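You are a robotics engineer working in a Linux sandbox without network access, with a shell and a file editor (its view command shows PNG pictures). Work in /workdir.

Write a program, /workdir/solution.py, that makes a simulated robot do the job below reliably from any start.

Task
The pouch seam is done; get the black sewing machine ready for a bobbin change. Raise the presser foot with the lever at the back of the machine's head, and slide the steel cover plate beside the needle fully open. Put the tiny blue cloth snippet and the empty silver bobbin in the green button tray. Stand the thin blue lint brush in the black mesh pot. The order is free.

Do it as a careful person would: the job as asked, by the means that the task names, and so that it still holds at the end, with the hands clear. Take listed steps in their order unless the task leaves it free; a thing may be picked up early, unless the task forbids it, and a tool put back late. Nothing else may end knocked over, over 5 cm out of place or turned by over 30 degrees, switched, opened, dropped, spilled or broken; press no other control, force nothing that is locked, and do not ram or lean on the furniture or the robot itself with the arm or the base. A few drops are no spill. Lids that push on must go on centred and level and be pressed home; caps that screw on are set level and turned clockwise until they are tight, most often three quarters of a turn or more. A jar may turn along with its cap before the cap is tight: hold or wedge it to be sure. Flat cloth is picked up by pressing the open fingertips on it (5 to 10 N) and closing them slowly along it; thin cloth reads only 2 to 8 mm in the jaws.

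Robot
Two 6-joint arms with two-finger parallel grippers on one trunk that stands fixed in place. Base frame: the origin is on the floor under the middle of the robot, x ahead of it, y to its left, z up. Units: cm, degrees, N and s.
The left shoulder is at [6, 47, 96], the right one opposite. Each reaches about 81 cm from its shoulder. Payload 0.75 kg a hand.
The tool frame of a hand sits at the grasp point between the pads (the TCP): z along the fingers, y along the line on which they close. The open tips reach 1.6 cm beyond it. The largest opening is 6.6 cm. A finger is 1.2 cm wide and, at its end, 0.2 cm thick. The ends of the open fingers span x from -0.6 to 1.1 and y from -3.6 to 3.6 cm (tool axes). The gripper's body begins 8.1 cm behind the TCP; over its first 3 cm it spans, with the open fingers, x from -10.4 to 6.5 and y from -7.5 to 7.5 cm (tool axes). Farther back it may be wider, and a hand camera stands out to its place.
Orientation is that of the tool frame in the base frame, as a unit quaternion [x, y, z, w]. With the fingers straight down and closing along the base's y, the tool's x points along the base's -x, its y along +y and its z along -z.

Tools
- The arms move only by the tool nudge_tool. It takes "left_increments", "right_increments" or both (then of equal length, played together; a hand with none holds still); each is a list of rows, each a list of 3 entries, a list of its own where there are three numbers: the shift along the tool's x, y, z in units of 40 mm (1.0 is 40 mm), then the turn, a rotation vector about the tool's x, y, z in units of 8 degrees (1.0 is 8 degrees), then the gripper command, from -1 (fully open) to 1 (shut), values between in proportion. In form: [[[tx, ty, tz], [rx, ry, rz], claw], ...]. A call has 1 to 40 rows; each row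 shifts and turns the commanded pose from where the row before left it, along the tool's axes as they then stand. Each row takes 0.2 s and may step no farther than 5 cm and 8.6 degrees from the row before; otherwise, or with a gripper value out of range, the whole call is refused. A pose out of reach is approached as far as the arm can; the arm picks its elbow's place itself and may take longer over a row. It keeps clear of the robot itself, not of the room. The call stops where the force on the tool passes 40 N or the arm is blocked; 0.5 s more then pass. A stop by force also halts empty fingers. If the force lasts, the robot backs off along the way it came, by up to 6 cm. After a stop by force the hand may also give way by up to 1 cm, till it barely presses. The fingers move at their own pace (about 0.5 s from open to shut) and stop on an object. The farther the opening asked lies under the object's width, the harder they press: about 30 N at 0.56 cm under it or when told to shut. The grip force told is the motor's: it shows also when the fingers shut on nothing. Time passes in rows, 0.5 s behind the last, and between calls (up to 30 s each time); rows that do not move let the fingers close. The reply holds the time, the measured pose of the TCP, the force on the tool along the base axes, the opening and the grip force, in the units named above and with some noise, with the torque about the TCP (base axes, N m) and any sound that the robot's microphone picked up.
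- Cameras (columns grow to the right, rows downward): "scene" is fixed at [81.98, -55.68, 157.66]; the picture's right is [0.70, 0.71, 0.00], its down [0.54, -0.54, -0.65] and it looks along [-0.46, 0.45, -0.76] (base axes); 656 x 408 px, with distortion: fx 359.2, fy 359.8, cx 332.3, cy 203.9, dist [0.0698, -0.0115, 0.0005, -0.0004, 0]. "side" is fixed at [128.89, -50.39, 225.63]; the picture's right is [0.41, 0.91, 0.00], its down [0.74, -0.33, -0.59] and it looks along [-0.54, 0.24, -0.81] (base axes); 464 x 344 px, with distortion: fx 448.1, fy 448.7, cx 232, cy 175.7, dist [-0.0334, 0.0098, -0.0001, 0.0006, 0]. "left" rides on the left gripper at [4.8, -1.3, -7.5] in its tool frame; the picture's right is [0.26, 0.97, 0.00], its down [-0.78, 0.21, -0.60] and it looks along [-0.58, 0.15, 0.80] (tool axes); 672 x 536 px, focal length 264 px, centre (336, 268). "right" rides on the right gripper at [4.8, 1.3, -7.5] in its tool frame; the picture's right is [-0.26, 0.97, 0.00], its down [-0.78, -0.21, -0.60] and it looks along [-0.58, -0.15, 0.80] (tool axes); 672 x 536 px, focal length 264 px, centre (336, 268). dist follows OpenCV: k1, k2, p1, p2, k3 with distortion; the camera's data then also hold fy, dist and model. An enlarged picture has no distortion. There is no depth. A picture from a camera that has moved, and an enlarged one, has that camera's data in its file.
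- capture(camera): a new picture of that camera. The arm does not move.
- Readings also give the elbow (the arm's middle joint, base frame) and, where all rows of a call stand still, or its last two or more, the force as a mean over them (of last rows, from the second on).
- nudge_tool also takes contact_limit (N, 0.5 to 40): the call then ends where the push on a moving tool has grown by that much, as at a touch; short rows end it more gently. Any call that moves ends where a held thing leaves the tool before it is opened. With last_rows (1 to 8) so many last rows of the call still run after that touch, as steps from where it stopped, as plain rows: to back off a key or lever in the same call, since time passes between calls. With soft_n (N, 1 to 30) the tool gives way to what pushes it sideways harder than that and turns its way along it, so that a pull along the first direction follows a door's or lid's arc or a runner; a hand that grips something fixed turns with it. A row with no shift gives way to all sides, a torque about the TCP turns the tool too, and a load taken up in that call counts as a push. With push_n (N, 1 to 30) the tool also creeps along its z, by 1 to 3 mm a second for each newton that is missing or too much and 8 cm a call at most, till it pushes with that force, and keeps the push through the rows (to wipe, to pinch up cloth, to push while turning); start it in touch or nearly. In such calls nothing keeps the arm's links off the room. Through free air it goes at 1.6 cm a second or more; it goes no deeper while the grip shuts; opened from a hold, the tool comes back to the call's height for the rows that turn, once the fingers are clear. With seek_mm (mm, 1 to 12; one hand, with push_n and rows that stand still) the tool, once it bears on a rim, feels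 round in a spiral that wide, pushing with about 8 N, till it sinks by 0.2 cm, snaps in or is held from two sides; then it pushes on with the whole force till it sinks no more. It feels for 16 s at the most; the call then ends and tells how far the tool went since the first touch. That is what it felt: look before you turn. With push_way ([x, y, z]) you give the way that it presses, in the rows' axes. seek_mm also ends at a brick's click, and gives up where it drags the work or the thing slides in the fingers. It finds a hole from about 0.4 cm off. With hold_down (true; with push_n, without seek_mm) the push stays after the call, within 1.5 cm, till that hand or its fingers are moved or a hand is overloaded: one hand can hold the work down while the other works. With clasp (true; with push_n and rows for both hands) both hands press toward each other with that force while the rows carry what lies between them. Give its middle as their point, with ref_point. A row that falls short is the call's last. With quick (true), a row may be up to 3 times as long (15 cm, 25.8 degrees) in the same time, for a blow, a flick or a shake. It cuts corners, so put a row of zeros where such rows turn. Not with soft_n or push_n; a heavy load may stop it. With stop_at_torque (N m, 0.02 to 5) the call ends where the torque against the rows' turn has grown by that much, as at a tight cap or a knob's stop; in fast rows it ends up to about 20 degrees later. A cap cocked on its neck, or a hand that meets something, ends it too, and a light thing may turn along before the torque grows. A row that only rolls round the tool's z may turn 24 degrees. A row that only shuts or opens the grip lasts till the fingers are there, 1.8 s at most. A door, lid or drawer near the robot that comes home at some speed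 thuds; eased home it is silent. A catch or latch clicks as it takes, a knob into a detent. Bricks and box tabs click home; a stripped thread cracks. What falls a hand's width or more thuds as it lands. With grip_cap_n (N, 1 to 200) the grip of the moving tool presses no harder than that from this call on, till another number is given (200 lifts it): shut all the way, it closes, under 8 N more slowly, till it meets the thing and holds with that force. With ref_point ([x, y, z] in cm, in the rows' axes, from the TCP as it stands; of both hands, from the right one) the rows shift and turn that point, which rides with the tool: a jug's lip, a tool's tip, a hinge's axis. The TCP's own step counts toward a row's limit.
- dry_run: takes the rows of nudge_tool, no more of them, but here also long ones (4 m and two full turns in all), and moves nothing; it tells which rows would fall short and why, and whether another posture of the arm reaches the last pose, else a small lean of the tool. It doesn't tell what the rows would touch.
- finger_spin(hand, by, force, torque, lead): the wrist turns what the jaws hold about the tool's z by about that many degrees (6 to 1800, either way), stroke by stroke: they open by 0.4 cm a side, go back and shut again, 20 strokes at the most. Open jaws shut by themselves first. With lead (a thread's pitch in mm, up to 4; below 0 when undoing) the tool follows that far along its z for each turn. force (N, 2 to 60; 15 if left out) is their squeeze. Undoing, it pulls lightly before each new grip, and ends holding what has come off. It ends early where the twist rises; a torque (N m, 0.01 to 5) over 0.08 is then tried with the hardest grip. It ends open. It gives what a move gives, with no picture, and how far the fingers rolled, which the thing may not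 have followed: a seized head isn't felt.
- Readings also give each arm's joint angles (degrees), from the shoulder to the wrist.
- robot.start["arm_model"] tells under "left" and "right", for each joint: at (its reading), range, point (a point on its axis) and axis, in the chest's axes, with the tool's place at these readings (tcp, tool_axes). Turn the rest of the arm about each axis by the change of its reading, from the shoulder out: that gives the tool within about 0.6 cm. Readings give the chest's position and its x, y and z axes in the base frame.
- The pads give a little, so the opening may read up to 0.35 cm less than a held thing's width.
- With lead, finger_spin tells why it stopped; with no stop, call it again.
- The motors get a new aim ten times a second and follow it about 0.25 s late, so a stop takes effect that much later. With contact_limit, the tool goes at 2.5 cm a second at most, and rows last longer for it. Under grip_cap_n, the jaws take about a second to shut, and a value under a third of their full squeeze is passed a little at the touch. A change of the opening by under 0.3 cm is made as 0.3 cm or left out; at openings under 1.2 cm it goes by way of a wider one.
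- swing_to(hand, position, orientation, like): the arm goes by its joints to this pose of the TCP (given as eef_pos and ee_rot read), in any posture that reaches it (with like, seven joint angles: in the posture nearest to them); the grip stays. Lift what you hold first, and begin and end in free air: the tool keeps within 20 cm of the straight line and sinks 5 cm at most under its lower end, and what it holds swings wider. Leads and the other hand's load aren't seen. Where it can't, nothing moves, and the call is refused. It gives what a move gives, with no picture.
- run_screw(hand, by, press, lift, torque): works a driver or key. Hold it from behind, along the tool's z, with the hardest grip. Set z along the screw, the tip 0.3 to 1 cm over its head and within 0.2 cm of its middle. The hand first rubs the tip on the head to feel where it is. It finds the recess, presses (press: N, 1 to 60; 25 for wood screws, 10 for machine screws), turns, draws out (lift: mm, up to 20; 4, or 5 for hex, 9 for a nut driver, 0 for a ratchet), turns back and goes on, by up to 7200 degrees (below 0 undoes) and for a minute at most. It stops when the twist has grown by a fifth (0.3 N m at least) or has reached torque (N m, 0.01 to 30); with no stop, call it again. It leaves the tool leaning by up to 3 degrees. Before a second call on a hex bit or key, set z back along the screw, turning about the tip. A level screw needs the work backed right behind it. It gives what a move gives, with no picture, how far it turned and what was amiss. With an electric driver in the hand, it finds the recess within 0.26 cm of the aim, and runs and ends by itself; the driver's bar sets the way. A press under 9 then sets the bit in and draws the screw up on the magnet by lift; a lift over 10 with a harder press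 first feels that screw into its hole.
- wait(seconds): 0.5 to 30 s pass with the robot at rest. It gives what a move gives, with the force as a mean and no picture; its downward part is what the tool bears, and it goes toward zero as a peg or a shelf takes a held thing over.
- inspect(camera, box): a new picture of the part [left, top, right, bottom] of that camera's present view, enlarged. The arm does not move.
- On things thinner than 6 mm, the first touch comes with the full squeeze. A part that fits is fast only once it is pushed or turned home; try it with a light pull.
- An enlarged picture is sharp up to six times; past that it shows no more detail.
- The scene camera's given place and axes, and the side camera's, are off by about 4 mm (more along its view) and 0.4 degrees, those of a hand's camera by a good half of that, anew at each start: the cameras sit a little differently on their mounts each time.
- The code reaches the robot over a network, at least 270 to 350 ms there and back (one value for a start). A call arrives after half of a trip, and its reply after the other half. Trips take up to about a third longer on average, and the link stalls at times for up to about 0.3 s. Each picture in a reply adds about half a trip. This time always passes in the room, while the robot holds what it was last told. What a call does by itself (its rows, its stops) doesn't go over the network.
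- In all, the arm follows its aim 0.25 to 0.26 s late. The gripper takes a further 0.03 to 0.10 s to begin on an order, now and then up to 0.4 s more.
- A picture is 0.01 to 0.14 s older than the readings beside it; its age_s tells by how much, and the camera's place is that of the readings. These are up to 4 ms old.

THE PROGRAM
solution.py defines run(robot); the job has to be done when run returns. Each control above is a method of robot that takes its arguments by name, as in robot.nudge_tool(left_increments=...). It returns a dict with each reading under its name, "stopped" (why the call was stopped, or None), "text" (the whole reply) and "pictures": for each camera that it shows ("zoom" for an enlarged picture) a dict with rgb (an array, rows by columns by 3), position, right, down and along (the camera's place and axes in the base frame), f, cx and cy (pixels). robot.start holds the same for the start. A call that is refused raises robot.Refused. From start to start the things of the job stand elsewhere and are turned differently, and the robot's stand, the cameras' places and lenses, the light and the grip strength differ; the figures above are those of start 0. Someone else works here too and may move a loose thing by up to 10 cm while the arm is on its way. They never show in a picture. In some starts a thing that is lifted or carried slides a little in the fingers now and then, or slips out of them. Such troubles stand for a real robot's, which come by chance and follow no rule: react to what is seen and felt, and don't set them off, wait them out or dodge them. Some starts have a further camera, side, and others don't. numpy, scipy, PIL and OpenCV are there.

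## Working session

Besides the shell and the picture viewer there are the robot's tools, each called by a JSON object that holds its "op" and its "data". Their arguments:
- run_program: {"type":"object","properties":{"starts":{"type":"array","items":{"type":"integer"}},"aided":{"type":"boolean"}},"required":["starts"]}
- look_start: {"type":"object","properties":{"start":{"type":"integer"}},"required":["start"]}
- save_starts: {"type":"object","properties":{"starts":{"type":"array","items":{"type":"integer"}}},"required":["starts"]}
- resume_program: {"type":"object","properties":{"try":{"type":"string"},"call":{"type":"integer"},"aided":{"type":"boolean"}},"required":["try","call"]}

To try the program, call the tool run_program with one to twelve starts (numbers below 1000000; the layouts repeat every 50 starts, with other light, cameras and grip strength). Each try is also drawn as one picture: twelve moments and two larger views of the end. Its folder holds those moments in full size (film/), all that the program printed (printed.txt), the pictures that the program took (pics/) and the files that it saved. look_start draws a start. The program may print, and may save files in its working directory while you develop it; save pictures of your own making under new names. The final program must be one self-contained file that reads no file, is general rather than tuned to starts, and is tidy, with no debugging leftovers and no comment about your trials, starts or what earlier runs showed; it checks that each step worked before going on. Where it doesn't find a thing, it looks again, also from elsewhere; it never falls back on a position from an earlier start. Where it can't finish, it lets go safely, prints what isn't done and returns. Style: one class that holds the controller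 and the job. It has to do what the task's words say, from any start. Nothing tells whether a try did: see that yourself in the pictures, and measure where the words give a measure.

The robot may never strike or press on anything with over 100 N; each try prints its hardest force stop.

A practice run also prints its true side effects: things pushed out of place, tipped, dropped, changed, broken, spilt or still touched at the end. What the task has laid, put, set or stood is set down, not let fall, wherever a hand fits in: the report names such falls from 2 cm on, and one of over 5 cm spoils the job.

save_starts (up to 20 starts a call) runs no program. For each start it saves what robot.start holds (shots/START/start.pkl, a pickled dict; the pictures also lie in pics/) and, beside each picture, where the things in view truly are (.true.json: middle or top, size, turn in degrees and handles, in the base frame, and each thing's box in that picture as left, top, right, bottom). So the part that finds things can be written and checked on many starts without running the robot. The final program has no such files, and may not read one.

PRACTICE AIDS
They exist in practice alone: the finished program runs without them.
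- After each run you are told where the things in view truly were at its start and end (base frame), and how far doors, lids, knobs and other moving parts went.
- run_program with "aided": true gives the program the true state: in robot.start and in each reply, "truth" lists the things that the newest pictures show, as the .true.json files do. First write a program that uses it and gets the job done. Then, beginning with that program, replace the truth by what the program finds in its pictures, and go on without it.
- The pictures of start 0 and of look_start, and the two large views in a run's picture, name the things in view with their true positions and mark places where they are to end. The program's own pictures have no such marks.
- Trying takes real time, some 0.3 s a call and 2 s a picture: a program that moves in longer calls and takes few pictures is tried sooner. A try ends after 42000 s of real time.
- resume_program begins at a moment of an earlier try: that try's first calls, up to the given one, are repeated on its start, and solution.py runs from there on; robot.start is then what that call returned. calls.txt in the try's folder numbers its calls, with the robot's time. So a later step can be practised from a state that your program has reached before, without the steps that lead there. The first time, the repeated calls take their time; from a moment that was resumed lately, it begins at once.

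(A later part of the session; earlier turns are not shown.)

```bash
cd /workdir; mkdir -p src; cat > src/a_core.py <<'E'
    # ------------------------------------------------------------ geometry

    @staticmethod
    def pose(place, axes=None):
        matrix = np.eye(4)
        matrix[:3, 3] = place
        if axes is not None:
            matrix[:3, :3] = axes
        return matrix

    @staticmethod
    def turn(axis, degrees):
        i, j = {"x": (1, 2), "y": (2, 0), "z": (0, 1)}[axis]
        c, s = math.cos(math.radians(degrees)), math.sin(math.radians(degrees))
        matrix = np.eye(3)
        matrix[i, i], matrix[i, j], matrix[j, i], matrix[j, j] = c, -s, s, c
        return matrix

    @staticmethod
    def carry(pose, points):
        return np.asarray(points, float) @ pose[:3, :3].T + pose[:3, 3]

    @staticmethod
    def heading(vector):
        return math.degrees(math.atan2(vector[1], vector[0]))

    def shifted(self, pose, shift):
        return self.pose(pose[:3, 3] + shift, pose[:3, :3])

    def pointing(self, heading, lean=0.0, roll=0.0):
        """Tool axes: fingers leaning from straight down toward a heading, rolled about their own line."""
        return self.turn("z", heading) @ self.turn("y", 180 - lean) @ self.turn("z", roll)

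    # ---------------------------------------------------------- kinematics

    def make_arm(self, hand):
        start = self.robot.start
        model = start["arm_model"][hand]
        point = np.array(model["point"])
        upper = point[3] - point[1]
        tool = self.pose(np.add(start["chest position"], model["tcp"]), np.array(model["tool_axes"]).T)
        return SimpleNamespace(
            name=hand, side=np.sign(model["axis"][0][2]),
            shoulder=point[1] + start["chest position"],
            upper=np.linalg.norm(upper), fore=np.linalg.norm(point[5] - point[3]),
            palm=np.linalg.norm(model["tcp"] - point[5]),
            crank=math.degrees(math.atan2(math.hypot(*upper[:2]), upper[2])) - model["at"][1],
            limits=np.delete(model["range"], 2, axis=0),
            mount=np.linalg.inv(tool) @ self.stated_pose(start["pictures"][hand]),
            errors=np.zeros(len(ERROR_SPREAD)), fixes=[],
            opening=min(start[hand + "_gripper_width"], FULL_OPENING))

    def links(self, arm, joints):
        """Elbow, wrist and tool pose at these joint angles."""
        waist, shoulder, elbow, twist, pitch, roll = joints
        base = self.turn("z", arm.side * waist)
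        bend = arm.shoulder + arm.upper * (base @ self.turn("y", shoulder + arm.crank))[:, 2]
        fore = base @ self.turn("y", shoulder + elbow)
        wrist = bend + arm.fore * fore[:, 2]
        axes = fore @ self.turn("z", arm.side * twist) @ self.turn("y", pitch) @ self.turn("z", arm.side * roll)
        return bend, wrist, self.pose(wrist + arm.palm * axes[:, 2], axes)

    def joints(self, arm, pose):
        """Joint angles for a tool pose, elbow up and wrist bent forward."""
        way = pose[:3, 3] - arm.palm * pose[:3, 2] - arm.shoulder
        span = min(np.linalg.norm(way), arm.upper + arm.fore - 1e-6)
        inner = [math.degrees(math.acos(min(1.0, (a * a + span * span - b * b) / (2 * a * span))))
                 for a, b in ((arm.upper, arm.fore), (arm.fore, arm.upper))]
        slope = math.degrees(math.atan2(math.hypot(*way[:2]), way[2]))
        waist, shoulder = self.heading(way), slope - inner[0] - arm.crank
        rest = (self.turn("z", waist) @ self.turn("y", slope + inner[1])).T @ pose[:3, :3]
        return np.array([arm.side * waist, shoulder, slope + inner[1] - shoulder,
                         arm.side * self.heading(rest[:2, 2]),
                         math.degrees(math.acos(np.clip(rest[2, 2], -1, 1))),
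                         arm.side * self.heading([-rest[2, 0], rest[2, 1]])])

    def joint_errors(self, arm, joints, errors):
        """Offsets of the joints, and their sag under the arm's weight."""
        _, shoulder, elbow, twist, pitch, _ = np.radians(joints)
        wrist = np.sin(shoulder + elbow) * np.cos(pitch) + np.cos(shoulder + elbow) * np.sin(pitch) * np.cos(twist)
        fore = np.sin(shoulder + elbow) + wrist / 3
        upper = np.sin(shoulder + math.radians(arm.crank)) + fore
        return errors[:6] + [0, errors[6] * upper / 2, errors[7] * fore, 0, errors[8] * wrist, 0]

    def small_pose(self, six):
        return self.pose(six[3:], Rotation.from_rotvec(six[:3], degrees=True).as_matrix())

    def map_offset(self, errors):
        middle = self.pose([*WORK_AREA.mean(axis=0), TOP])
        return middle @ self.small_pose(errors[15:21]) @ np.linalg.inv(middle)

    def true_pose(self, arm, read, errors=None):
        """Where the tool lies on the map when the motors read this pose."""
        errors = arm.errors if errors is None else errors
        joints = self.joints(arm, read)
        return self.map_offset(errors) @ self.links(arm, joints + self.joint_errors(arm, joints, errors))[2]

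    def motor_joints(self, arm, pose):
        """Motor angles that bring the tool to this pose on the map."""
        joints = self.joints(arm, np.linalg.inv(self.map_offset(arm.errors)) @ pose)
        return joints - self.joint_errors(arm, joints, arm.errors)

    def read_pose(self, arm):
        return self.pose(self.reading[arm.name + "_eef_pos"],
                         Rotation.from_quat(self.reading[arm.name + "_ee_rot"]).as_matrix())

    def where(self, arm):
        return self.true_pose(arm, self.read_pose(arm))

    def width(self, arm):
        return self.reading[arm.name + "_gripper_width"]

    # -------------------------------------------------------------- motion

    def rows(self, arm, path, step):
        """Rows that lead from the present reading through a list of motor poses."""
        rows, here = [], self.read_pose(arm)
        claw = float(np.clip(1 - 2 * arm.opening / FULL_OPENING, -1, 1))
        for goal in path:
            shift = goal[:3, 3] - here[:3, 3]
            spin = Rotation.from_matrix(here[:3, :3].T @ goal[:3, :3]).as_rotvec(degrees=True)
            count = max(1, math.ceil(np.linalg.norm(shift) / step), math.ceil(np.linalg.norm(spin) / 8))
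            for i in range(count):
                axes = here[:3, :3] @ Rotation.from_rotvec(spin * i / count, degrees=True).as_matrix()
                rows.append([(axes.T @ shift / count / 4).tolist(), (spin / count / 8).tolist(), claw])
            here = goal
        return rows

    def send(self, arm, rows, **options):
        """Plays rows; False if the robot stopped them."""
        for first in range(0, len(rows), 40):
            self.reading = self.robot.nudge_tool(**{arm.name + "_increments": rows[first:first + 40]}, **options)
            if self.reading["stopped"]:
                return False
        return True

    def glide(self, arm, *poses, step=1.5, **options):
        """Moves in straight lines through poses on the map."""
        path = [self.links(arm, self.motor_joints(arm, pose))[2] for pose in poses]
        return self.send(arm, self.rows(arm, path, step), **options)

    def settle(self, arm, pose, within=0.1, step=1.0, tries=5):
        """Moves to a pose, and corrects what friction and sag leave."""
        for _ in range(tries):
            self.glide(arm, pose, step=step)
            if np.linalg.norm(self.where(arm)[:3, 3] - pose[:3, 3]) < within:
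                return True
        return np.linalg.norm(self.where(arm)[:3, 3] - pose[:3, 3]) < 4 * within

    def swing(self, arm, *postures):
        """Moves through motor postures, evenly in the joints."""
        here, path = self.joints(arm, self.read_pose(arm)), []
        for goal in postures:
            travel = np.linalg.norm(self.links(arm, goal)[2][:3, 3] - self.links(arm, here)[2][:3, 3])
            count = max(1, math.ceil(np.abs(goal - here).max() / 6), math.ceil(travel / 3))
            path += [self.links(arm, here + (goal - here) * (i + 1) / count)[2] for i in range(count)]
            here = goal
        return self.send(arm, self.rows(arm, path, 4.0))

    def jaws(self, arm, opening, **options):
        arm.opening = opening
        self.send(arm, self.rows(arm, [self.read_pose(arm)], 1.0), **options)
        return self.width(arm)

E
cat > src/b_view.py <<'E'
    # ------------------------------------------------------------ pictures

    def stated_pose(self, picture):
        left, _, right = np.linalg.svd(np.array([picture["right"], picture["down"], picture["along"]]).T)
        return self.pose(picture["position"], left @ right)

    def camera_pose(self, arm, read, errors=None):
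        errors = arm.errors if errors is None else errors
        return self.true_pose(arm, read, errors) @ arm.mount @ self.small_pose(errors[9:15])

    def make_view(self, camera, picture):
        """A picture with its lens and its pose on the map."""
        lens = np.array([[picture["f"], 0, picture["cx"] - 0.5],
                         [0, picture.get("fy", picture["f"]), picture["cy"] - 0.5], [0, 0, 1]])
        view = SimpleNamespace(camera=camera, rgb=np.ascontiguousarray(picture["rgb"], np.uint8), lens=lens,
                               pose=self.stated_pose(picture), read=None)
        if camera in self.arms:
            arm = self.arms[camera]
            view.read = view.pose @ np.linalg.inv(arm.mount)
            view.pose = self.camera_pose(arm, view.read)
        return view

    def shoot(self, camera, box=None):
        if box is None:
            return self.make_view(camera, self.robot.capture(camera=camera)["pictures"][camera])
        reply = self.robot.inspect(camera=camera, box=[int(round(edge)) for edge in box])
        return self.make_view(camera, reply["pictures"]["zoom"])

    def plain_view(self, camera):
        """The whole field of a camera as it stands now, without a new picture."""
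        view = self.make_view(camera, self.robot.start["pictures"][camera])
        if camera in self.arms:
            view.pose = self.camera_pose(self.arms[camera], self.read_pose(self.arms[camera]))
        return view

    def project(self, view, points):
        local = self.carry(np.linalg.inv(view.pose), points) @ view.lens.T
        return local[..., :2] / np.maximum(local[..., 2:], 1e-3)

    def ground(self, view, pixels, height, pose=None):
        """Where the rays through these pixels meet a level plane."""
        pose = view.pose if pose is None else pose
        rays = np.c_[pixels, np.ones(len(pixels))] @ (pose[:3, :3] @ np.linalg.inv(view.lens)).T
        return pose[:2, 3] + rays[:, :2] * (height - pose[2, 3]) / np.minimum(rays[:, 2:], -1e-3)

    @staticmethod
    def make_grid(low, high, cell):
        """A level raster: its rows run along x, its columns along y."""
        low = np.array(low, float)
        rows, columns = np.ceil((np.array(high) - low) / cell).astype(int) + 1
        return SimpleNamespace(low=low, cell=cell, shape=(rows, columns),
                               x=low[0] + cell * np.arange(rows)[:, None],
                               y=low[1] + cell * np.arange(columns)[None, :])

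    def flatten(self, view, image, grid, height):
        """An image of a view as seen straight from above, true for things at this height."""
        cells = np.array([[0, grid.cell, grid.low[0]], [grid.cell, 0, grid.low[1]], [0, 0, height], [0, 0, 1]])
        warp = view.lens @ (np.linalg.inv(view.pose) @ cells)[:3]
        flat = cv2.warpPerspective(image, warp, grid.shape[::-1], flags=cv2.INTER_LINEAR | cv2.WARP_INVERSE_MAP)
        depth = warp[2, 0] * np.arange(grid.shape[1]) + warp[2, 1] * np.arange(grid.shape[0])[:, None] + warp[2, 2]
        flat[depth < 1] = 0
        return flat

    def covered(self, view, grid, height):
        inside = np.zeros(view.rgb.shape[:2], np.float32)
        inside[2:-2, 2:-2] = 1
        return self.flatten(view, inside, grid, height) > 0.99

    def mosaic(self, camera, zoom=3.5):
        """One sharp view of the work area, joined from enlargements of a fixed camera."""
        plain = self.plain_view(camera)
        size = np.array(plain.rgb.shape[1::-1])
        area = self.make_grid(*WORK_AREA, 2.0)
        spots = np.stack(np.broadcast_arrays(area.x, area.y, TOP), axis=-1).reshape(-1, 3)
        pixels = self.project(plain, spots)
        pixels = pixels[((pixels > 0) & (pixels < size)).all(axis=1)]
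        low, high = np.maximum(pixels.min(axis=0) - 8, 0), np.minimum(pixels.max(axis=0) + 8, size)
        tile = size / zoom
        counts = np.ceil((high - low) / (tile - 10)).astype(int)
        lens = np.array([[zoom, 0, -zoom * low[0]], [0, zoom, -zoom * low[1]], [0, 0, 1]]) @ plain.lens
        canvas = np.zeros((*np.ceil(zoom * (high - low)[::-1]).astype(int), 3), np.uint8)
        for index in np.ndindex(*counts):
            corner = np.minimum(low + (tile - 10) * index, size - tile)
            if not ((pixels > corner + 5) & (pixels < corner + tile - 5)).all(axis=1).any():
                continue
            part = self.shoot(camera, [*corner, *(corner + tile)])
            warp = lens @ np.linalg.inv(part.lens)
            inside = cv2.warpPerspective(np.full(part.rgb.shape[:2], 255, np.uint8), warp, canvas.shape[1::-1]) == 255
            canvas[inside] = cv2.warpPerspective(part.rgb, warp, canvas.shape[1::-1])[inside]
        return SimpleNamespace(camera=camera, rgb=canvas, lens=lens, pose=plain.pose, read=None)

    # ------------------------------------------------- locating the hands

    @staticmethod
    def logs(rgb, blur=1.0):
        return np.log(cv2.GaussianBlur(rgb.astype(np.float32), (0, 0), blur) + 4).transpose(2, 0, 1)

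    def woodiness(self, rgb):
        red, green, blue = self.logs(rgb)
        return (red - blue > 0.25) & (red - green > 0.1) & (red > 3.7)

    def goldness(self, rgb):
        red, green, blue = self.logs(rgb)
        return (green - blue > 0.4) & (red - green < 0.2) & (red - green > -0.1) & (green > 4.3)

    def grain(self, view, grid):
        """The fine pattern of the table's wood and the machine's bed, and where it is valid."""
        rgb = self.flatten(view, cv2.GaussianBlur(view.rgb, (0, 0), 0.6), grid, TOP)
        valid = cv2.erode(self.woodiness(rgb).astype(np.uint8), np.ones((5, 5)))
        valid |= cv2.dilate(self.goldness(rgb).astype(np.uint8), np.ones((7, 7)))
        valid = (valid > 0) & self.covered(view, grid, TOP)
        if view.read is not None:
            x, y, z = view.pose[:3, 3]
            valid &= np.hypot(grid.x - x, grid.y - y) < 2.0 * (z - TOP) + 4
        weight = valid.astype(np.float32)

        def mean(image, spread):
            return cv2.GaussianBlur(image * weight, (0, 0), spread) / (cv2.GaussianBlur(weight, (0, 0), spread) + 1e-4)

        light = np.log(rgb.mean(axis=2, dtype=np.float32) + 5)
        detail = (mean(light, 1) - mean(light, 6)) * weight
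        return detail / np.sqrt(mean(detail * detail, 6) + 0.008 ** 2), valid

    def match_patches(self, view, half, reach, most):
        """Correlation of patches of a hand's view with the map: their pixels, places and surfaces."""
        size = np.array(view.rgb.shape[1::-1])
        rim = self.ground(view, size * np.array([[0, 0], [1, 0], [1, 1], [0, 1]]), TOP)
        span = 2.0 * (view.pose[2, 3] - TOP) + 4
        limits = np.array([np.maximum(rim.min(axis=0), view.pose[:2, 3] - span),
                           np.minimum(rim.max(axis=0), view.pose[:2, 3] + span)])
        first, last = np.clip(np.rint((limits - self.grid.low) / self.grid.cell), 0, self.grid.shape).astype(int)
        if (last - first).min() < 4 * half:
            return None
        grid = self.make_grid(*(self.grid.low + np.array([first, last - 2]) * self.grid.cell), self.grid.cell)
        detail, valid = self.grain(view, grid)
        window = (2 * half + 1,) * 2
        known = self.map_valid[first[0]:, first[1]:][:grid.shape[0], :grid.shape[1]]
        full = np.minimum(cv2.blur(valid.astype(np.float32), window), cv2.blur(known.astype(np.float32), window))
        full = full[half:-half, half:-half] > 0.45
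        stride = max(half // 2, int(math.sqrt(full.sum() / most)))
        cells = np.argwhere(full[::stride, ::stride]) * stride
        if len(cells) < 12:
            return None
        padded, wide = np.pad(self.map_detail, reach), 2 * (half + reach) + 1
        surfaces = [cv2.matchTemplate(padded[first[0] + r:, first[1] + c:][:wide, :wide],
                                      detail[r:r + window[0], c:c + window[0]], cv2.TM_CCORR_NORMED)
                    for r, c in cells]
        places = grid.low + (cells + half) * grid.cell
        return self.project(view, np.c_[places, np.full(len(places), TOP)]), places, np.nan_to_num(surfaces)

    def align_roughly(self, view, centre, spread):
        """Searches widely for the camera pose at which most patches fit the map."""
        reach = 60
        found = self.match_patches(view, 18, reach, 150)
        if found is None:
            return
        pixels, places, surfaces = found
        surfaces = np.array([cv2.dilate(np.maximum(surface, 0), np.ones((5, 5))) ** 2 for surface in surfaces])
        rays = np.c_[pixels, np.ones(len(pixels))] @ (view.pose[:3, :3] @ np.linalg.inv(view.lens)).T
        random, best = np.random.default_rng(0), np.zeros((1, 6))
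        for count, scale in ((20000, 1), (4000, 0.3), (3000, 0.2), (3000, 0.12), (2000, 0.07)):
            tries = best[random.integers(len(best), size=count)] + random.normal(size=(count, 6)) * spread * scale
            turns = Rotation.from_rotvec(tries[:, :3], degrees=True).as_matrix()
            eyes = centre + turns @ (view.pose[:3, 3] - centre) + tries[:, 3:]
            ways = turns @ rays.T
            hits = eyes[:, :2, None] + ways[:, :2] * (TOP - eyes[:, 2, None, None]) / np.minimum(ways[:, 2:], -1e-3)
            cells = np.clip(np.rint((hits - places.T) / self.grid.cell) + reach, 0, 2 * reach).astype(int)
            votes = surfaces[np.arange(len(places)), cells[:, 0], cells[:, 1]].mean(axis=1)
            best = tries[np.argsort(-votes)[:100]]
        view.pose = self.pose(centre) @ self.small_pose(best[0]) @ self.pose(-centre) @ view.pose

    def align_finely(self, view, centre, reach):
        """Fits the camera pose to the patches' peaks; gives its covariance and the share that agree."""
        found = self.match_patches(view, 16, reach, 300)
        if found is None:
            return None, 0.0
        pairs = []
        for pixel, place, surface in zip(*found):
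            i, j = np.unravel_index(surface.argmax(), surface.shape)
            if surface[i, j] < 0.4 or min(i, j) == 0 or max(i, j) == 2 * reach:
                continue
            s = surface[i - 1:i + 2, j - 1:j + 2].astype(float)
            cross = (s[0, 2] + s[2, 0] - s[2, 2] - s[0, 0]) / 4
            curve = np.array([[2 * s[1, 1] - s[2, 1] - s[0, 1], cross], [cross, 2 * s[1, 1] - s[1, 2] - s[1, 0]]])
            sharp, ways = np.linalg.eigh(curve)
            if sharp[0] > 1e-6:
                rest = np.clip(np.linalg.solve(curve, [s[2, 1] - s[0, 1], s[1, 2] - s[1, 0]]) / 2, -1, 1)
                pairs.append((pixel, place + (rest + [i - reach, j - reach]) * self.grid.cell,
                              (ways * np.sqrt(sharp / (1.05 - s[1, 1]))).T))
        if len(pairs) < 12:
            return None, 0.0
        pixels, places, weights = map(np.array, zip(*pairs))

        def moved(six):
            return self.pose(centre) @ self.small_pose(six) @ self.pose(-centre) @ view.pose

        def misfit(six):
            miss = (self.ground(view, pixels, TOP, moved(six)) - places) / self.grid.cell
            return np.r_[2 * np.einsum("nij,nj->ni", weights, miss).ravel(), six / [10, 10, 10, 3, 3, 3]]

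        fit = least_squares(misfit, np.zeros(6), loss="cauchy")
        view.pose = moved(fit.x)
        agree = np.linalg.norm(fit.fun[:-6].reshape(-1, 2), axis=1) < 1.5
        return np.linalg.pinv(fit.jac.T @ fit.jac), agree.sum() / len(found[0])

    def locate(self, view):
        """Finds a hand's view on the map and refits that arm's errors; False if it doesn't match."""
        arm = self.arms[view.camera]
        guess, centre = self.camera_pose(arm, view.read), self.true_pose(arm, view.read)[:3, 3]
        spread = np.array([3.0, 3.0, 3.0, 0.6, 0.6, 0.6]) / (1 + len(arm.fixes) / 2)
        for twist in (0, 6, -6) if len(arm.fixes) < 2 else (0,):
            view.pose = self.pose(centre) @ self.small_pose(np.array([0, 0, twist, 0, 0, 0])) @ self.pose(-centre) @ guess
            for _ in range(2 if not arm.fixes else 1 if len(arm.fixes) < 5 else 0):
                self.align_roughly(view, centre, spread)
            for reach in (10, 5, 4):
                covariance, share = self.align_finely(view, centre, reach)
            if share > 0.35:
                noise = 9 * covariance + np.diag([0.12, 0.12, 0.12, 0.06, 0.06, 0.06]) ** 2
                arm.fixes.append((view.read, view.pose, centre, np.linalg.inv(np.linalg.cholesky(noise))))
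                self.fit_errors(arm)
                break
        view.pose = self.camera_pose(arm, view.read)
        return share > 0.35

    def fit_errors(self, arm):
        def misfit(errors):
            parts = [errors / ERROR_SPREAD]
            for read, seen, centre, weight in arm.fixes:
                miss = seen @ np.linalg.inv(self.camera_pose(arm, read, errors))
                spin = Rotation.from_matrix(miss[:3, :3]).as_rotvec(degrees=True)
                parts.append(weight @ np.r_[spin, self.carry(miss, centre) - centre])
            return np.concatenate(parts)

        arm.errors = least_squares(misfit, arm.errors, loss="soft_l1", f_scale=1.5, x_scale=ERROR_SPREAD,
                                   ftol=1e-4, max_nfev=25).x

E
cat > src/0_head.py <<'E'
"""Gets the sewing machine ready for a bobbin change and tidies the table leaf beside it."""

import math
from types import SimpleNamespace

import cv2
import numpy as np
from scipy.optimize import least_squares
from scipy.spatial.transform import Rotation

# Lengths are in cm, angles in degrees.
TOP = 75.8
WORK_AREA = np.array([[22.0, -48.0], [76.0, 46.0]])
FULL_OPENING = 6.6

# Expected size of an arm's errors: six joint offsets, three sags, then turn and shift of the
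# hand camera on its mount, and of the map against the base.
ERROR_SPREAD = np.array([2, 2, 2, 4, 4, 4] + [0.6] * 3 + [0.25] * 6 + [0.35] * 3 + [0.7] * 3)


class BobbinChange:
    def __init__(self, robot):
        self.robot = robot
        self.reading = robot.start
        self.arms = {hand: self.make_arm(hand) for hand in ("left", "right")}
        self.left, self.right = self.arms["left"], self.arms["right"]
        self.grid = self.make_grid(WORK_AREA[0] - 4, WORK_AREA[1] + 4, 0.1)
        self.map_detail = self.map_valid = None

E
cat > build.sh <<'E'
cd /workdir; cat src/*.py > job.py
E
sh build.sh
cat > devjob.py <<'E'
import sys,pickle,time,copy
from job import *
np.set_printoptions(precision=2,suppress=True,linewidth=200)
class Dev(BobbinChange):
    def __init__(s,robot):
        s.log=[];s.tag='';super().__init__(robot)
    def shoot(s,camera,box=None):
        v=super().shoot(camera,box);v.tag=s.tag;v.reading={k:x for k,x in s.reading.items() if k not in('pictures','text','truth')}
        if s.tag!='tile':s.log.append(v)
        return v
    def mosaic(s,*a,**k):
        t=s.tag;s.tag='tile';v=super().mosaic(*a,**k);s.tag=t;v.tag='mosaic';v.reading={k:x for k,x in s.reading.items() if k not in('pictures','text','truth')};s.log.append(v);return v
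    def align_finely(s,*a):
        c,sh=super().align_finely(*a);s.share=sh;return c,sh
    def locate(s,v):
        t=time.time();arm=s.arms[v.camera];a=s.true_pose(arm,v.read);ok=super().locate(v);b=s.true_pose(arm,v.read)
        print('  locate',v.camera,ok,round(s.share,2),'moved',b[:3,3]-a[:3,3],round(np.degrees(Rotation.from_matrix(a[:3,:3].T@b[:3,:3]).magnitude()),2),round(time.time()-t,1));return ok
    def send(s,arm,rows,**k):
        ok=super().send(arm,rows,**k)
        if not ok:print('  STOP',s.reading['stopped'][:150])
        return ok
    def say(s,arm,t=''):
        l=s.reading;h=arm.name;print(t,'t',l['clock'],'p',s.where(arm)[:3,3],'F',l[h+'_force'],'w',l[h+'_gripper_width'],l[h+'_finger_force'],'q',np.delete(np.round(l[h+'_joint angles']),2),l.get('sound',''))
    def zoom_at(s,camera,P,z):
        v=s.plain_view(camera);u=s.project(v,np.array(P,float));size=np.array(v.rgb.shape[1::-1]);t=size/z
        c=np.clip(u-t/2,0,size-t);return s.shoot(camera,[*c,*(c+t)])
    def save(s):
        st=dict(s.robot.start)
        d={k:v for k,v in s.__dict__.items() if k not in('robot','map_detail','map_valid')}
        pickle.dump(dict(d,start=st),open('log.pkl','wb'))
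def load(run):
    d=pickle.load(open(f'/workdir/runs/{run}/log.pkl','rb'));j=Dev(SimpleNamespace(start=d['start']));j.__dict__.update(d);return j
E
cat > solution.py <<'E'
import sys; sys.path.insert(0,'/workdir')
from devjob import *
def run(robot):
    j=Dev(robot);L,R=j.left,j.right
    P=lambda arm,p,*o:j.motor_joints(arm,j.pose(p,j.pointing(*o)))
    j.swing(L,P(L,[22,28,112],-50),P(L,[12,72,112],76))
    j.swing(R,P(R,[24,-52,110],-15))
    v=j.mosaic('scene');j.map_detail,j.map_valid=j.grain(v,j.grid)
    j.tag='cal'
    for p,*o in [([32,-24,104],20),([38,-18,95],-30),([38,-18,95],115),([50,-14,95],35,30),([44,-28,95],90,35),([42,-22,95],-60,30),([36,-10,104],55,-10)]:
        j.swing(R,P(R,p,*o));j.locate(j.shoot('right'))
    print(R.errors)
    j.tag='grip';w=j.where(R)
    j.zoom_at('scene',j.carry(w,[0,0,-7]),3)
    j.swing(R,P(R,[24,-52,110],-15))
    j.swing(L,P(L,[22,28,112],-50))
    j.tag='cal'
    for p,*o in [([32,8,106],-50),([32,8,106],30),([38,0,100],-50,25),([32,14,103],0,35),([30,22,106],-70,-5)]:
        j.swing(L,P(L,p,*o));j.locate(j.shoot('left'))
    print(L.errors)
    j.save()
E
python3 - <<'E'
import sys,pickle;sys.path.insert(0,'/workdir')
from devjob import *
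j=Dev(SimpleNamespace(start=pickle.load(open('/workdir/shots/0/start.pkl','rb'))));L,R=j.left,j.right
for a in (L,R): print(j.joints(a,j.read_pose(a)),j.reading[a.name+'_joint angles'],a.upper,a.fore,a.palm,a.crank,a.mount[:3,3],a.shoulder, j.links(a,j.joints(a,j.read_pose(a)))[2][:3,3])
P=lambda arm,p,*o:j.motor_joints(arm,j.pose(p,j.pointing(*o)))
for p,*o in [([32,-24,104],20),([38,-18,95],-30),([38,-18,95],115),([50,-14,95],35,30),([44,-28,95],90,35),([42,-22,95],-60,30),([36,-10,104],55,-10)]:print(P(R,p,*o))
for p,*o in [([22,28,112],-50),([12,72,112],76),([32,8,106],-50),([32,8,106],30),([38,0,100],-50,25),([32,14,103],0,35),([30,22,106],-70,-5)]:print(P(L,p,*o))
E
```

```text
[51.37 13.91 75.14 -0.   91.68 51.25] [51.4, 13.9, 0.0, 75.1, 0.1, 91.7, 51.2] 30.589099365623696 30.00029833184997 19.981626560417947 11.226473178793556 [ 4.74 -1.26 -7.51] [ 5.98 46.99 96.01] [ 32.66  13.61 104.22]
[59.89  9.83 74.08 -0.19 96.64 59.75] [59.8, 9.8, 0.0, 74.2, -0.1, 96.5, 59.7] 30.58141429038232 29.997884925440996 19.970731083262823 11.231096787499794 [ 4.75  1.28 -7.43] [  5.98 -47.01  96.01] [ 26.42 -11.9  107.76]
[41.49 -2.16 96.44 -0.   85.72 21.49]
[42.18 16.68 88.92 -0.   74.41 72.18]
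[ 42.18  16.68  88.92   0.    74.41 -72.82]
[37.28 21.56 86.74 -1.71 41.73  3.25]
[ 11.24  11.24 104.26  39.14  63.03 -96.62]
[ 47.33  22.92  84.58 -28.73  83.2  113.53]
[ 51.23  34.12  44.02  -0.71 111.84  -3.98]
[ 49.85 -19.88  98.87   0.   101.01  -0.15]
[-76.47 -18.26  97.48   0.   100.78  -0.47]
[56.28 23.09 57.88 -0.   99.03  6.28]
[56.28 23.09 57.88 -0.   99.03 86.28]
[56.73 26.1  68.15 -3.25 60.94  7.68]
[ 66.19   1.55 100.91 -34.98  66.24  77.43]
[ 47.25   0.58  89.5   -1.94  94.52 -22.83]
```

{"op": "run_program", "data": {"starts": [3,8]}}

```text
start 3: the program ran to its end; ended at 97 s after 38 calls; force stops 0; side effects: none; picture: runs/005_start3/film.png
truly, at the start (base frame, cm): presser foot lever middle [34.9, 25.3, 83.9], turned to -0.0 degrees (shut 0.0, open 80.0); slide plate middle [40.0, 20.6, 75.9], slid to 0.0 (shut 0.0, open 5.2); cloth snippet middle [37.2, 2.2, 76.0], its own corners [[37.8, 1.3, 75.8], [37.5, 3.4, 75.8], [36.7, 3.5, 76.0], [36.8, 1.0, 76.2]], 100% lying open; button tray middle [44.3, 0.8, 77.1], turned 179.0 degrees; empty bobbin middle [58.3, -16.8, 76.4], turned -66.0 degrees; lint brush middle [39.8, -12.2, 76.2], turned 167.0 degrees; pen pot middle [43.0, -23.3, 80.7], turned -52.0 degrees; foot pressure screw middle [38.2, 25.4, 95.6], turned to 0.0 degrees (shut -180.0, open 180.0); thread take-up lever middle [40.0, 23.7, 92.0], slid to -0.0 (shut -3.5, open 1.2); thread tension dial middle [38.1, 22.8, 86.1], turned to 0.0 degrees (shut -120.0, open 120.0); needle bar middle [39.6, 25.1, 86.5], slid to 0.77 (shut -0.3, open 2.9); button middle [41.2, -1.7, 76.4], turned 110.0 degrees; pink bobbin middle [28.2, -20.0, 76.4], turned 90.0 degrees; presser foot middle [38.4, 25.0, 81.6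], slid to -0.0 (shut 0.0, open 1.0); button middle [42.7, 1.3, 76.4], turned -1.0 degrees; button middle [42.2, 3.8, 76.4], turned -112.0 degrees
truly, at the end (base frame, cm): presser foot lever middle [34.9, 25.3, 83.9], turned to -0.0 degrees (shut 0.0, open 80.0); slide plate middle [40.0, 20.6, 75.9], slid to 0.0 (shut 0.0, open 5.2); cloth snippet middle [37.2, 2.2, 76.0], its own corners [[37.8, 1.3, 75.8], [37.5, 3.4, 75.8], [36.7, 3.5, 76.0], [36.8, 1.0, 76.2]], 100% lying open; button tray middle [44.3, 0.8, 77.1], turned 179.0 degrees; empty bobbin middle [58.3, -16.8, 76.4], turned -66.0 degrees; lint brush middle [39.8, -12.2, 76.2], turned 167.0 degrees; pen pot middle [43.0, -23.3, 80.7], turned -52.0 degrees; foot pressure screw middle [38.2, 25.4, 95.6], turned to 0.0 degrees (shut -180.0, open 180.0); thread take-up lever middle [40.0, 23.7, 92.0], slid to -0.0 (shut -3.5, open 1.2); thread tension dial middle [38.1, 22.8, 86.1], turned to 0.0 degrees (shut -120.0, open 120.0); needle bar middle [39.6, 25.1, 86.5], slid to 0.77 (shut -0.3, open 2.9); presser foot middle [38.4, 25.0, 81.6], slid to -0.0 (shut 0.0, open 1.0); navy thread spool middle [40.0, 46.8, 96.8], turned 90.0 degrees; bobbin winder lever middle [36.8, 51.2, 95.4], turned to 0.0 degrees (shut 0.0, open 50.0); winder spindle middle [41.2, 50.8, 95.0], turned to 0.0 degrees (shut 0.0, open 360.0); button middle [42.2, 3.8, 76.4], turned -112.0 degrees
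truly, parts that move: presser foot lever turns from 0 (shut) to 80 (open) degrees: -0 at the start, -0 to -0 on the way, -0 at the end; slide plate slides from 0 (shut) to 52 (open) mm: 0 at the start, 0 to 0 on the way, 0 at the end; foot pressure screw turns from -180 (shut) to 180 (open) degrees: 0 at the start, 0 to 0 on the way, 0 at the end; thread take-up lever slides from -35 (shut) to 12 (open) mm: -0 at the start, -0 to -0 on the way, -0 at the end; thread tension dial turns from -120 (shut) to 120 (open) degrees: 0 at the start, 0 to 0 on the way, 0 at the end; needle bar slides from -3 (shut) to 29 (open) mm: 7.7 at the start, 7.7 to 7.7 on the way, 7.7 at the end; presser foot slides from 0 (shut) to 10 (open) mm: -0 at the start, -0 to -0 on the way, -0 at the end; hand crank turns from 0 (shut) to 360 (open) degrees: -0 at the start, -0 to -0 on the way, -0 at the end
  locate right True 0.62 moved [-0.69 -0.52  0.57] 3.76 2.8
  locate right True 0.48 moved [ 0.04 -0.05 -0.42] 0.11 1.4
  locate right True 0.66 moved [0.23 0.   0.08] 0.08 1.9
  locate right True 0.55 moved [-0.04  0.06 -0.05] 0.09 1.9
  locate right False 0.27 moved [0. 0. 0.] 0.0 1.3
  locate right True 0.38 moved [ 0.03 -0.   -0.06] 0.28 1.8
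  locate right True 0.64 moved [0.05 0.03 0.02] 0.09 1.0
[-1.57 -0.32  0.16  3.53 -1.12 -1.12  0.06 -0.11  0.05  0.12 -0.04 -0.02 -0.17 -0.22 -0.22  0.02  0.07  0.   -0.41 -0.83  0.22]
  locate left True 0.61 moved [-0.34 -1.08 -0.21] 5.77 2.5
  locate left True 0.66 moved [-0.18 -0.03  0.02] 0.14 1.2
  locate left True 0.67 moved [ 0.2  -0.09  0.15] 0.18 2.6
  locate left True 0.66 moved [-0.06  0.14  0.09] 0.35 1.4
  locate left True 0.61 moved [ 0.06 -0.05  0.01] 0.12 2.0
[-0.73 -0.49  0.06  4.22 -2.79  1.75  0.05  0.12 -0.04 -0.13 -0.2  -0.18  0.24 -0.25  0.33 -0.1  -0.18  0.04 -0.05 -0.03 -0.1 ]

start 8: the program ran to its end; ended at 99 s after 38 calls; force stops 0; side effects: none; picture: runs/005_start8/film.png
truly, at the start (base frame, cm): presser foot lever middle [39.9, 15.3, 83.9], turned to -0.0 degrees (shut 0.0, open 80.0); slide plate middle [45.0, 10.6, 75.9], slid to 0.0 (shut 0.0, open 5.2); cloth snippet middle [42.3, -7.8, 76.0], its own corners [[42.8, -8.7, 75.8], [42.5, -6.6, 75.8], [41.7, -6.5, 76.0], [41.8, -9.0, 76.2]], 100% lying open; button tray middle [59.7, -8.9, 77.1], turned -7.0 degrees; empty bobbin middle [56.1, -19.2, 76.4], turned 4.0 degrees; lint brush middle [58.9, -24.3, 76.2], turned -10.0 degrees; pen pot middle [54.5, -34.1, 80.7], turned 131.0 degrees; foot pressure screw middle [43.2, 15.4, 95.6], turned to 0.0 degrees (shut -180.0, open 180.0); thread take-up lever middle [45.0, 13.7, 92.0], slid to -0.0 (shut -3.5, open 1.2); thread tension dial middle [43.1, 12.8, 86.1], turned to 0.0 degrees (shut -120.0, open 120.0); needle bar middle [44.6, 15.1, 86.5], slid to 0.77 (shut -0.3, open 2.9); presser foot middle [43.4, 15.0, 81.6], slid to -0.0 (shut 0.0, open 1.0); navy thread spool middle [45.0,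 36.8, 96.8], turned 90.0 degrees; bobbin winder lever middle [41.8, 41.2, 95.4], turned to 0.0 degrees (shut 0.0, open 50.0); winder spindle middle [46.2, 40.8, 95.0], turned to 0.0 degrees (shut 0.0, open 360.0); button middle [57.2, -5.9, 76.4], turned -150.0 degrees
truly, at the end (base frame, cm): presser foot lever middle [39.9, 15.3, 83.9], turned to -0.0 degrees (shut 0.0, open 80.0); slide plate middle [45.0, 10.6, 75.9], slid to 0.0 (shut 0.0, open 5.2); cloth snippet middle [42.3, -7.8, 76.0], its own corners [[42.8, -8.7, 75.8], [42.5, -6.6, 75.8], [41.7, -6.5, 76.0], [41.8, -9.0, 76.2]], 100% lying open; button tray middle [59.7, -8.9, 77.1], turned -7.0 degrees; empty bobbin middle [56.1, -19.2, 76.4], turned 4.0 degrees; lint brush middle [58.9, -24.3, 76.2], turned -10.0 degrees; pen pot middle [54.5, -34.1, 80.7], turned 131.0 degrees; foot pressure screw middle [43.2, 15.4, 95.6], turned to 0.0 degrees (shut -180.0, open 180.0); thread take-up lever middle [45.0, 13.7, 92.0], slid to -0.0 (shut -3.5, open 1.2); navy thread spool middle [45.0, 36.8, 96.8], turned 90.0 degrees; bobbin winder lever middle [41.8, 41.2, 95.4], turned to 0.0 degrees (shut 0.0, open 50.0); needle bar middle [44.6, 15.1, 86.5], slid to 0.77 (shut -0.3, open 2.9); thread tension dial middle [43.1, 12.8, 86.1], turned to 0.0 degrees (shut -120.0, open 120.0); winder spindle middle [46.2, 40.8, 95.0], turned to 0.0 degrees (shut 0.0, open 360.0); presser foot middle [43.4, 15.0, 81.6], slid to -0.0 (shut 0.0, open 1.0); hand wheel middle [45.0, 46.9, 90.3], turned to -0.0 degrees (shut 0.0, open 360.0)
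truly, parts that move: presser foot lever turns from 0 (shut) to 80 (open) degrees: -0 at the start, -0 to -0 on the way, -0 at the end; slide plate slides from 0 (shut) to 52 (open) mm: 0 at the start, 0 to 0 on the way, 0 at the end; foot pressure screw turns from -180 (shut) to 180 (open) degrees: 0 at the start, 0 to 0 on the way, 0 at the end; thread take-up lever slides from -35 (shut) to 12 (open) mm: -0 at the start, -0 to -0 on the way, -0 at the end; thread tension dial turns from -120 (shut) to 120 (open) degrees: 0 at the start, 0 to 0 on the way, 0 at the end; needle bar slides from -3 (shut) to 29 (open) mm: 7.7 at the start, 7.7 to 7.7 on the way, 7.7 at the end; presser foot slides from 0 (shut) to 10 (open) mm: -0 at the start, -0 to -0 on the way, -0 at the end; bobbin winder lever turns from 0 (shut) to 50 (open) degrees: 0 at the start, 0 to 0 on the way, 0 at the end
  locate right True 0.67 moved [ 1.59 -0.29 -0.22] 9.46 2.6
  locate right True 0.74 moved [ 0.11 -0.13  0.2 ] 0.31 1.2
  locate right True 0.57 moved [-0.14 -0.07  0.02] 0.15 1.7
  locate right True 0.75 moved [-0.01  0.13  0.04] 0.2 1.8
  locate right True 0.62 moved [0.07 0.08 0.14] 0.31 1.7
  locate right True 0.67 moved [-0.02 -0.01  0.02] 0.03 0.6
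  locate right True 0.68 moved [-0.02 -0.01  0.01] 0.02 0.9
[ 2.06 -0.05 -0.16 -6.8  -0.39 -3.32  0.25  0.16 -0.21  0.04 -0.24 -0.22  0.35  0.04  0.2  -0.13 -0.16  0.15  0.58  0.07 -0.16]
  locate left True 0.53 moved [ 0.22 -1.26  0.32] 6.94 2.4
  locate left True 0.53 moved [ 0.23 -0.1  -0.  ] 0.2 1.9
  locate left True 0.71 moved [-0.04  0.14 -0.09] 0.12 2.1
  locate left True 0.53 moved [ 0.02 -0.03 -0.1 ] 0.14 1.6
  locate left True 0.49 moved [ 0.    0.01 -0.03] 0.09 2.5
[-0.01  0.23 -0.2  -0.22 -2.31  6.36 -0.19 -0.06  0.07  0.14 -0.09 -0.07 -0.11 -0.04 -0.3   0.03  0.03  0.13 -0.13 -0.58  0.03]
```

```bash
cd /workdir; ls . src runs
```

```text
.:
__pycache__
build.sh
camerr.py
dev.py
devjob.py
job.py
mont.py
pics
rect.py
reg.py
runs
shots
show.py
solution.py
src
start0
summ.py
t1.py
t2.py
t3.py
t4.py
v

runs:
002_start0
003_start0
004_start14
004_start3
004_start7
004_start8
005_start3
005_start8

src:
0_head.py
a_core.py
b_view.py
```

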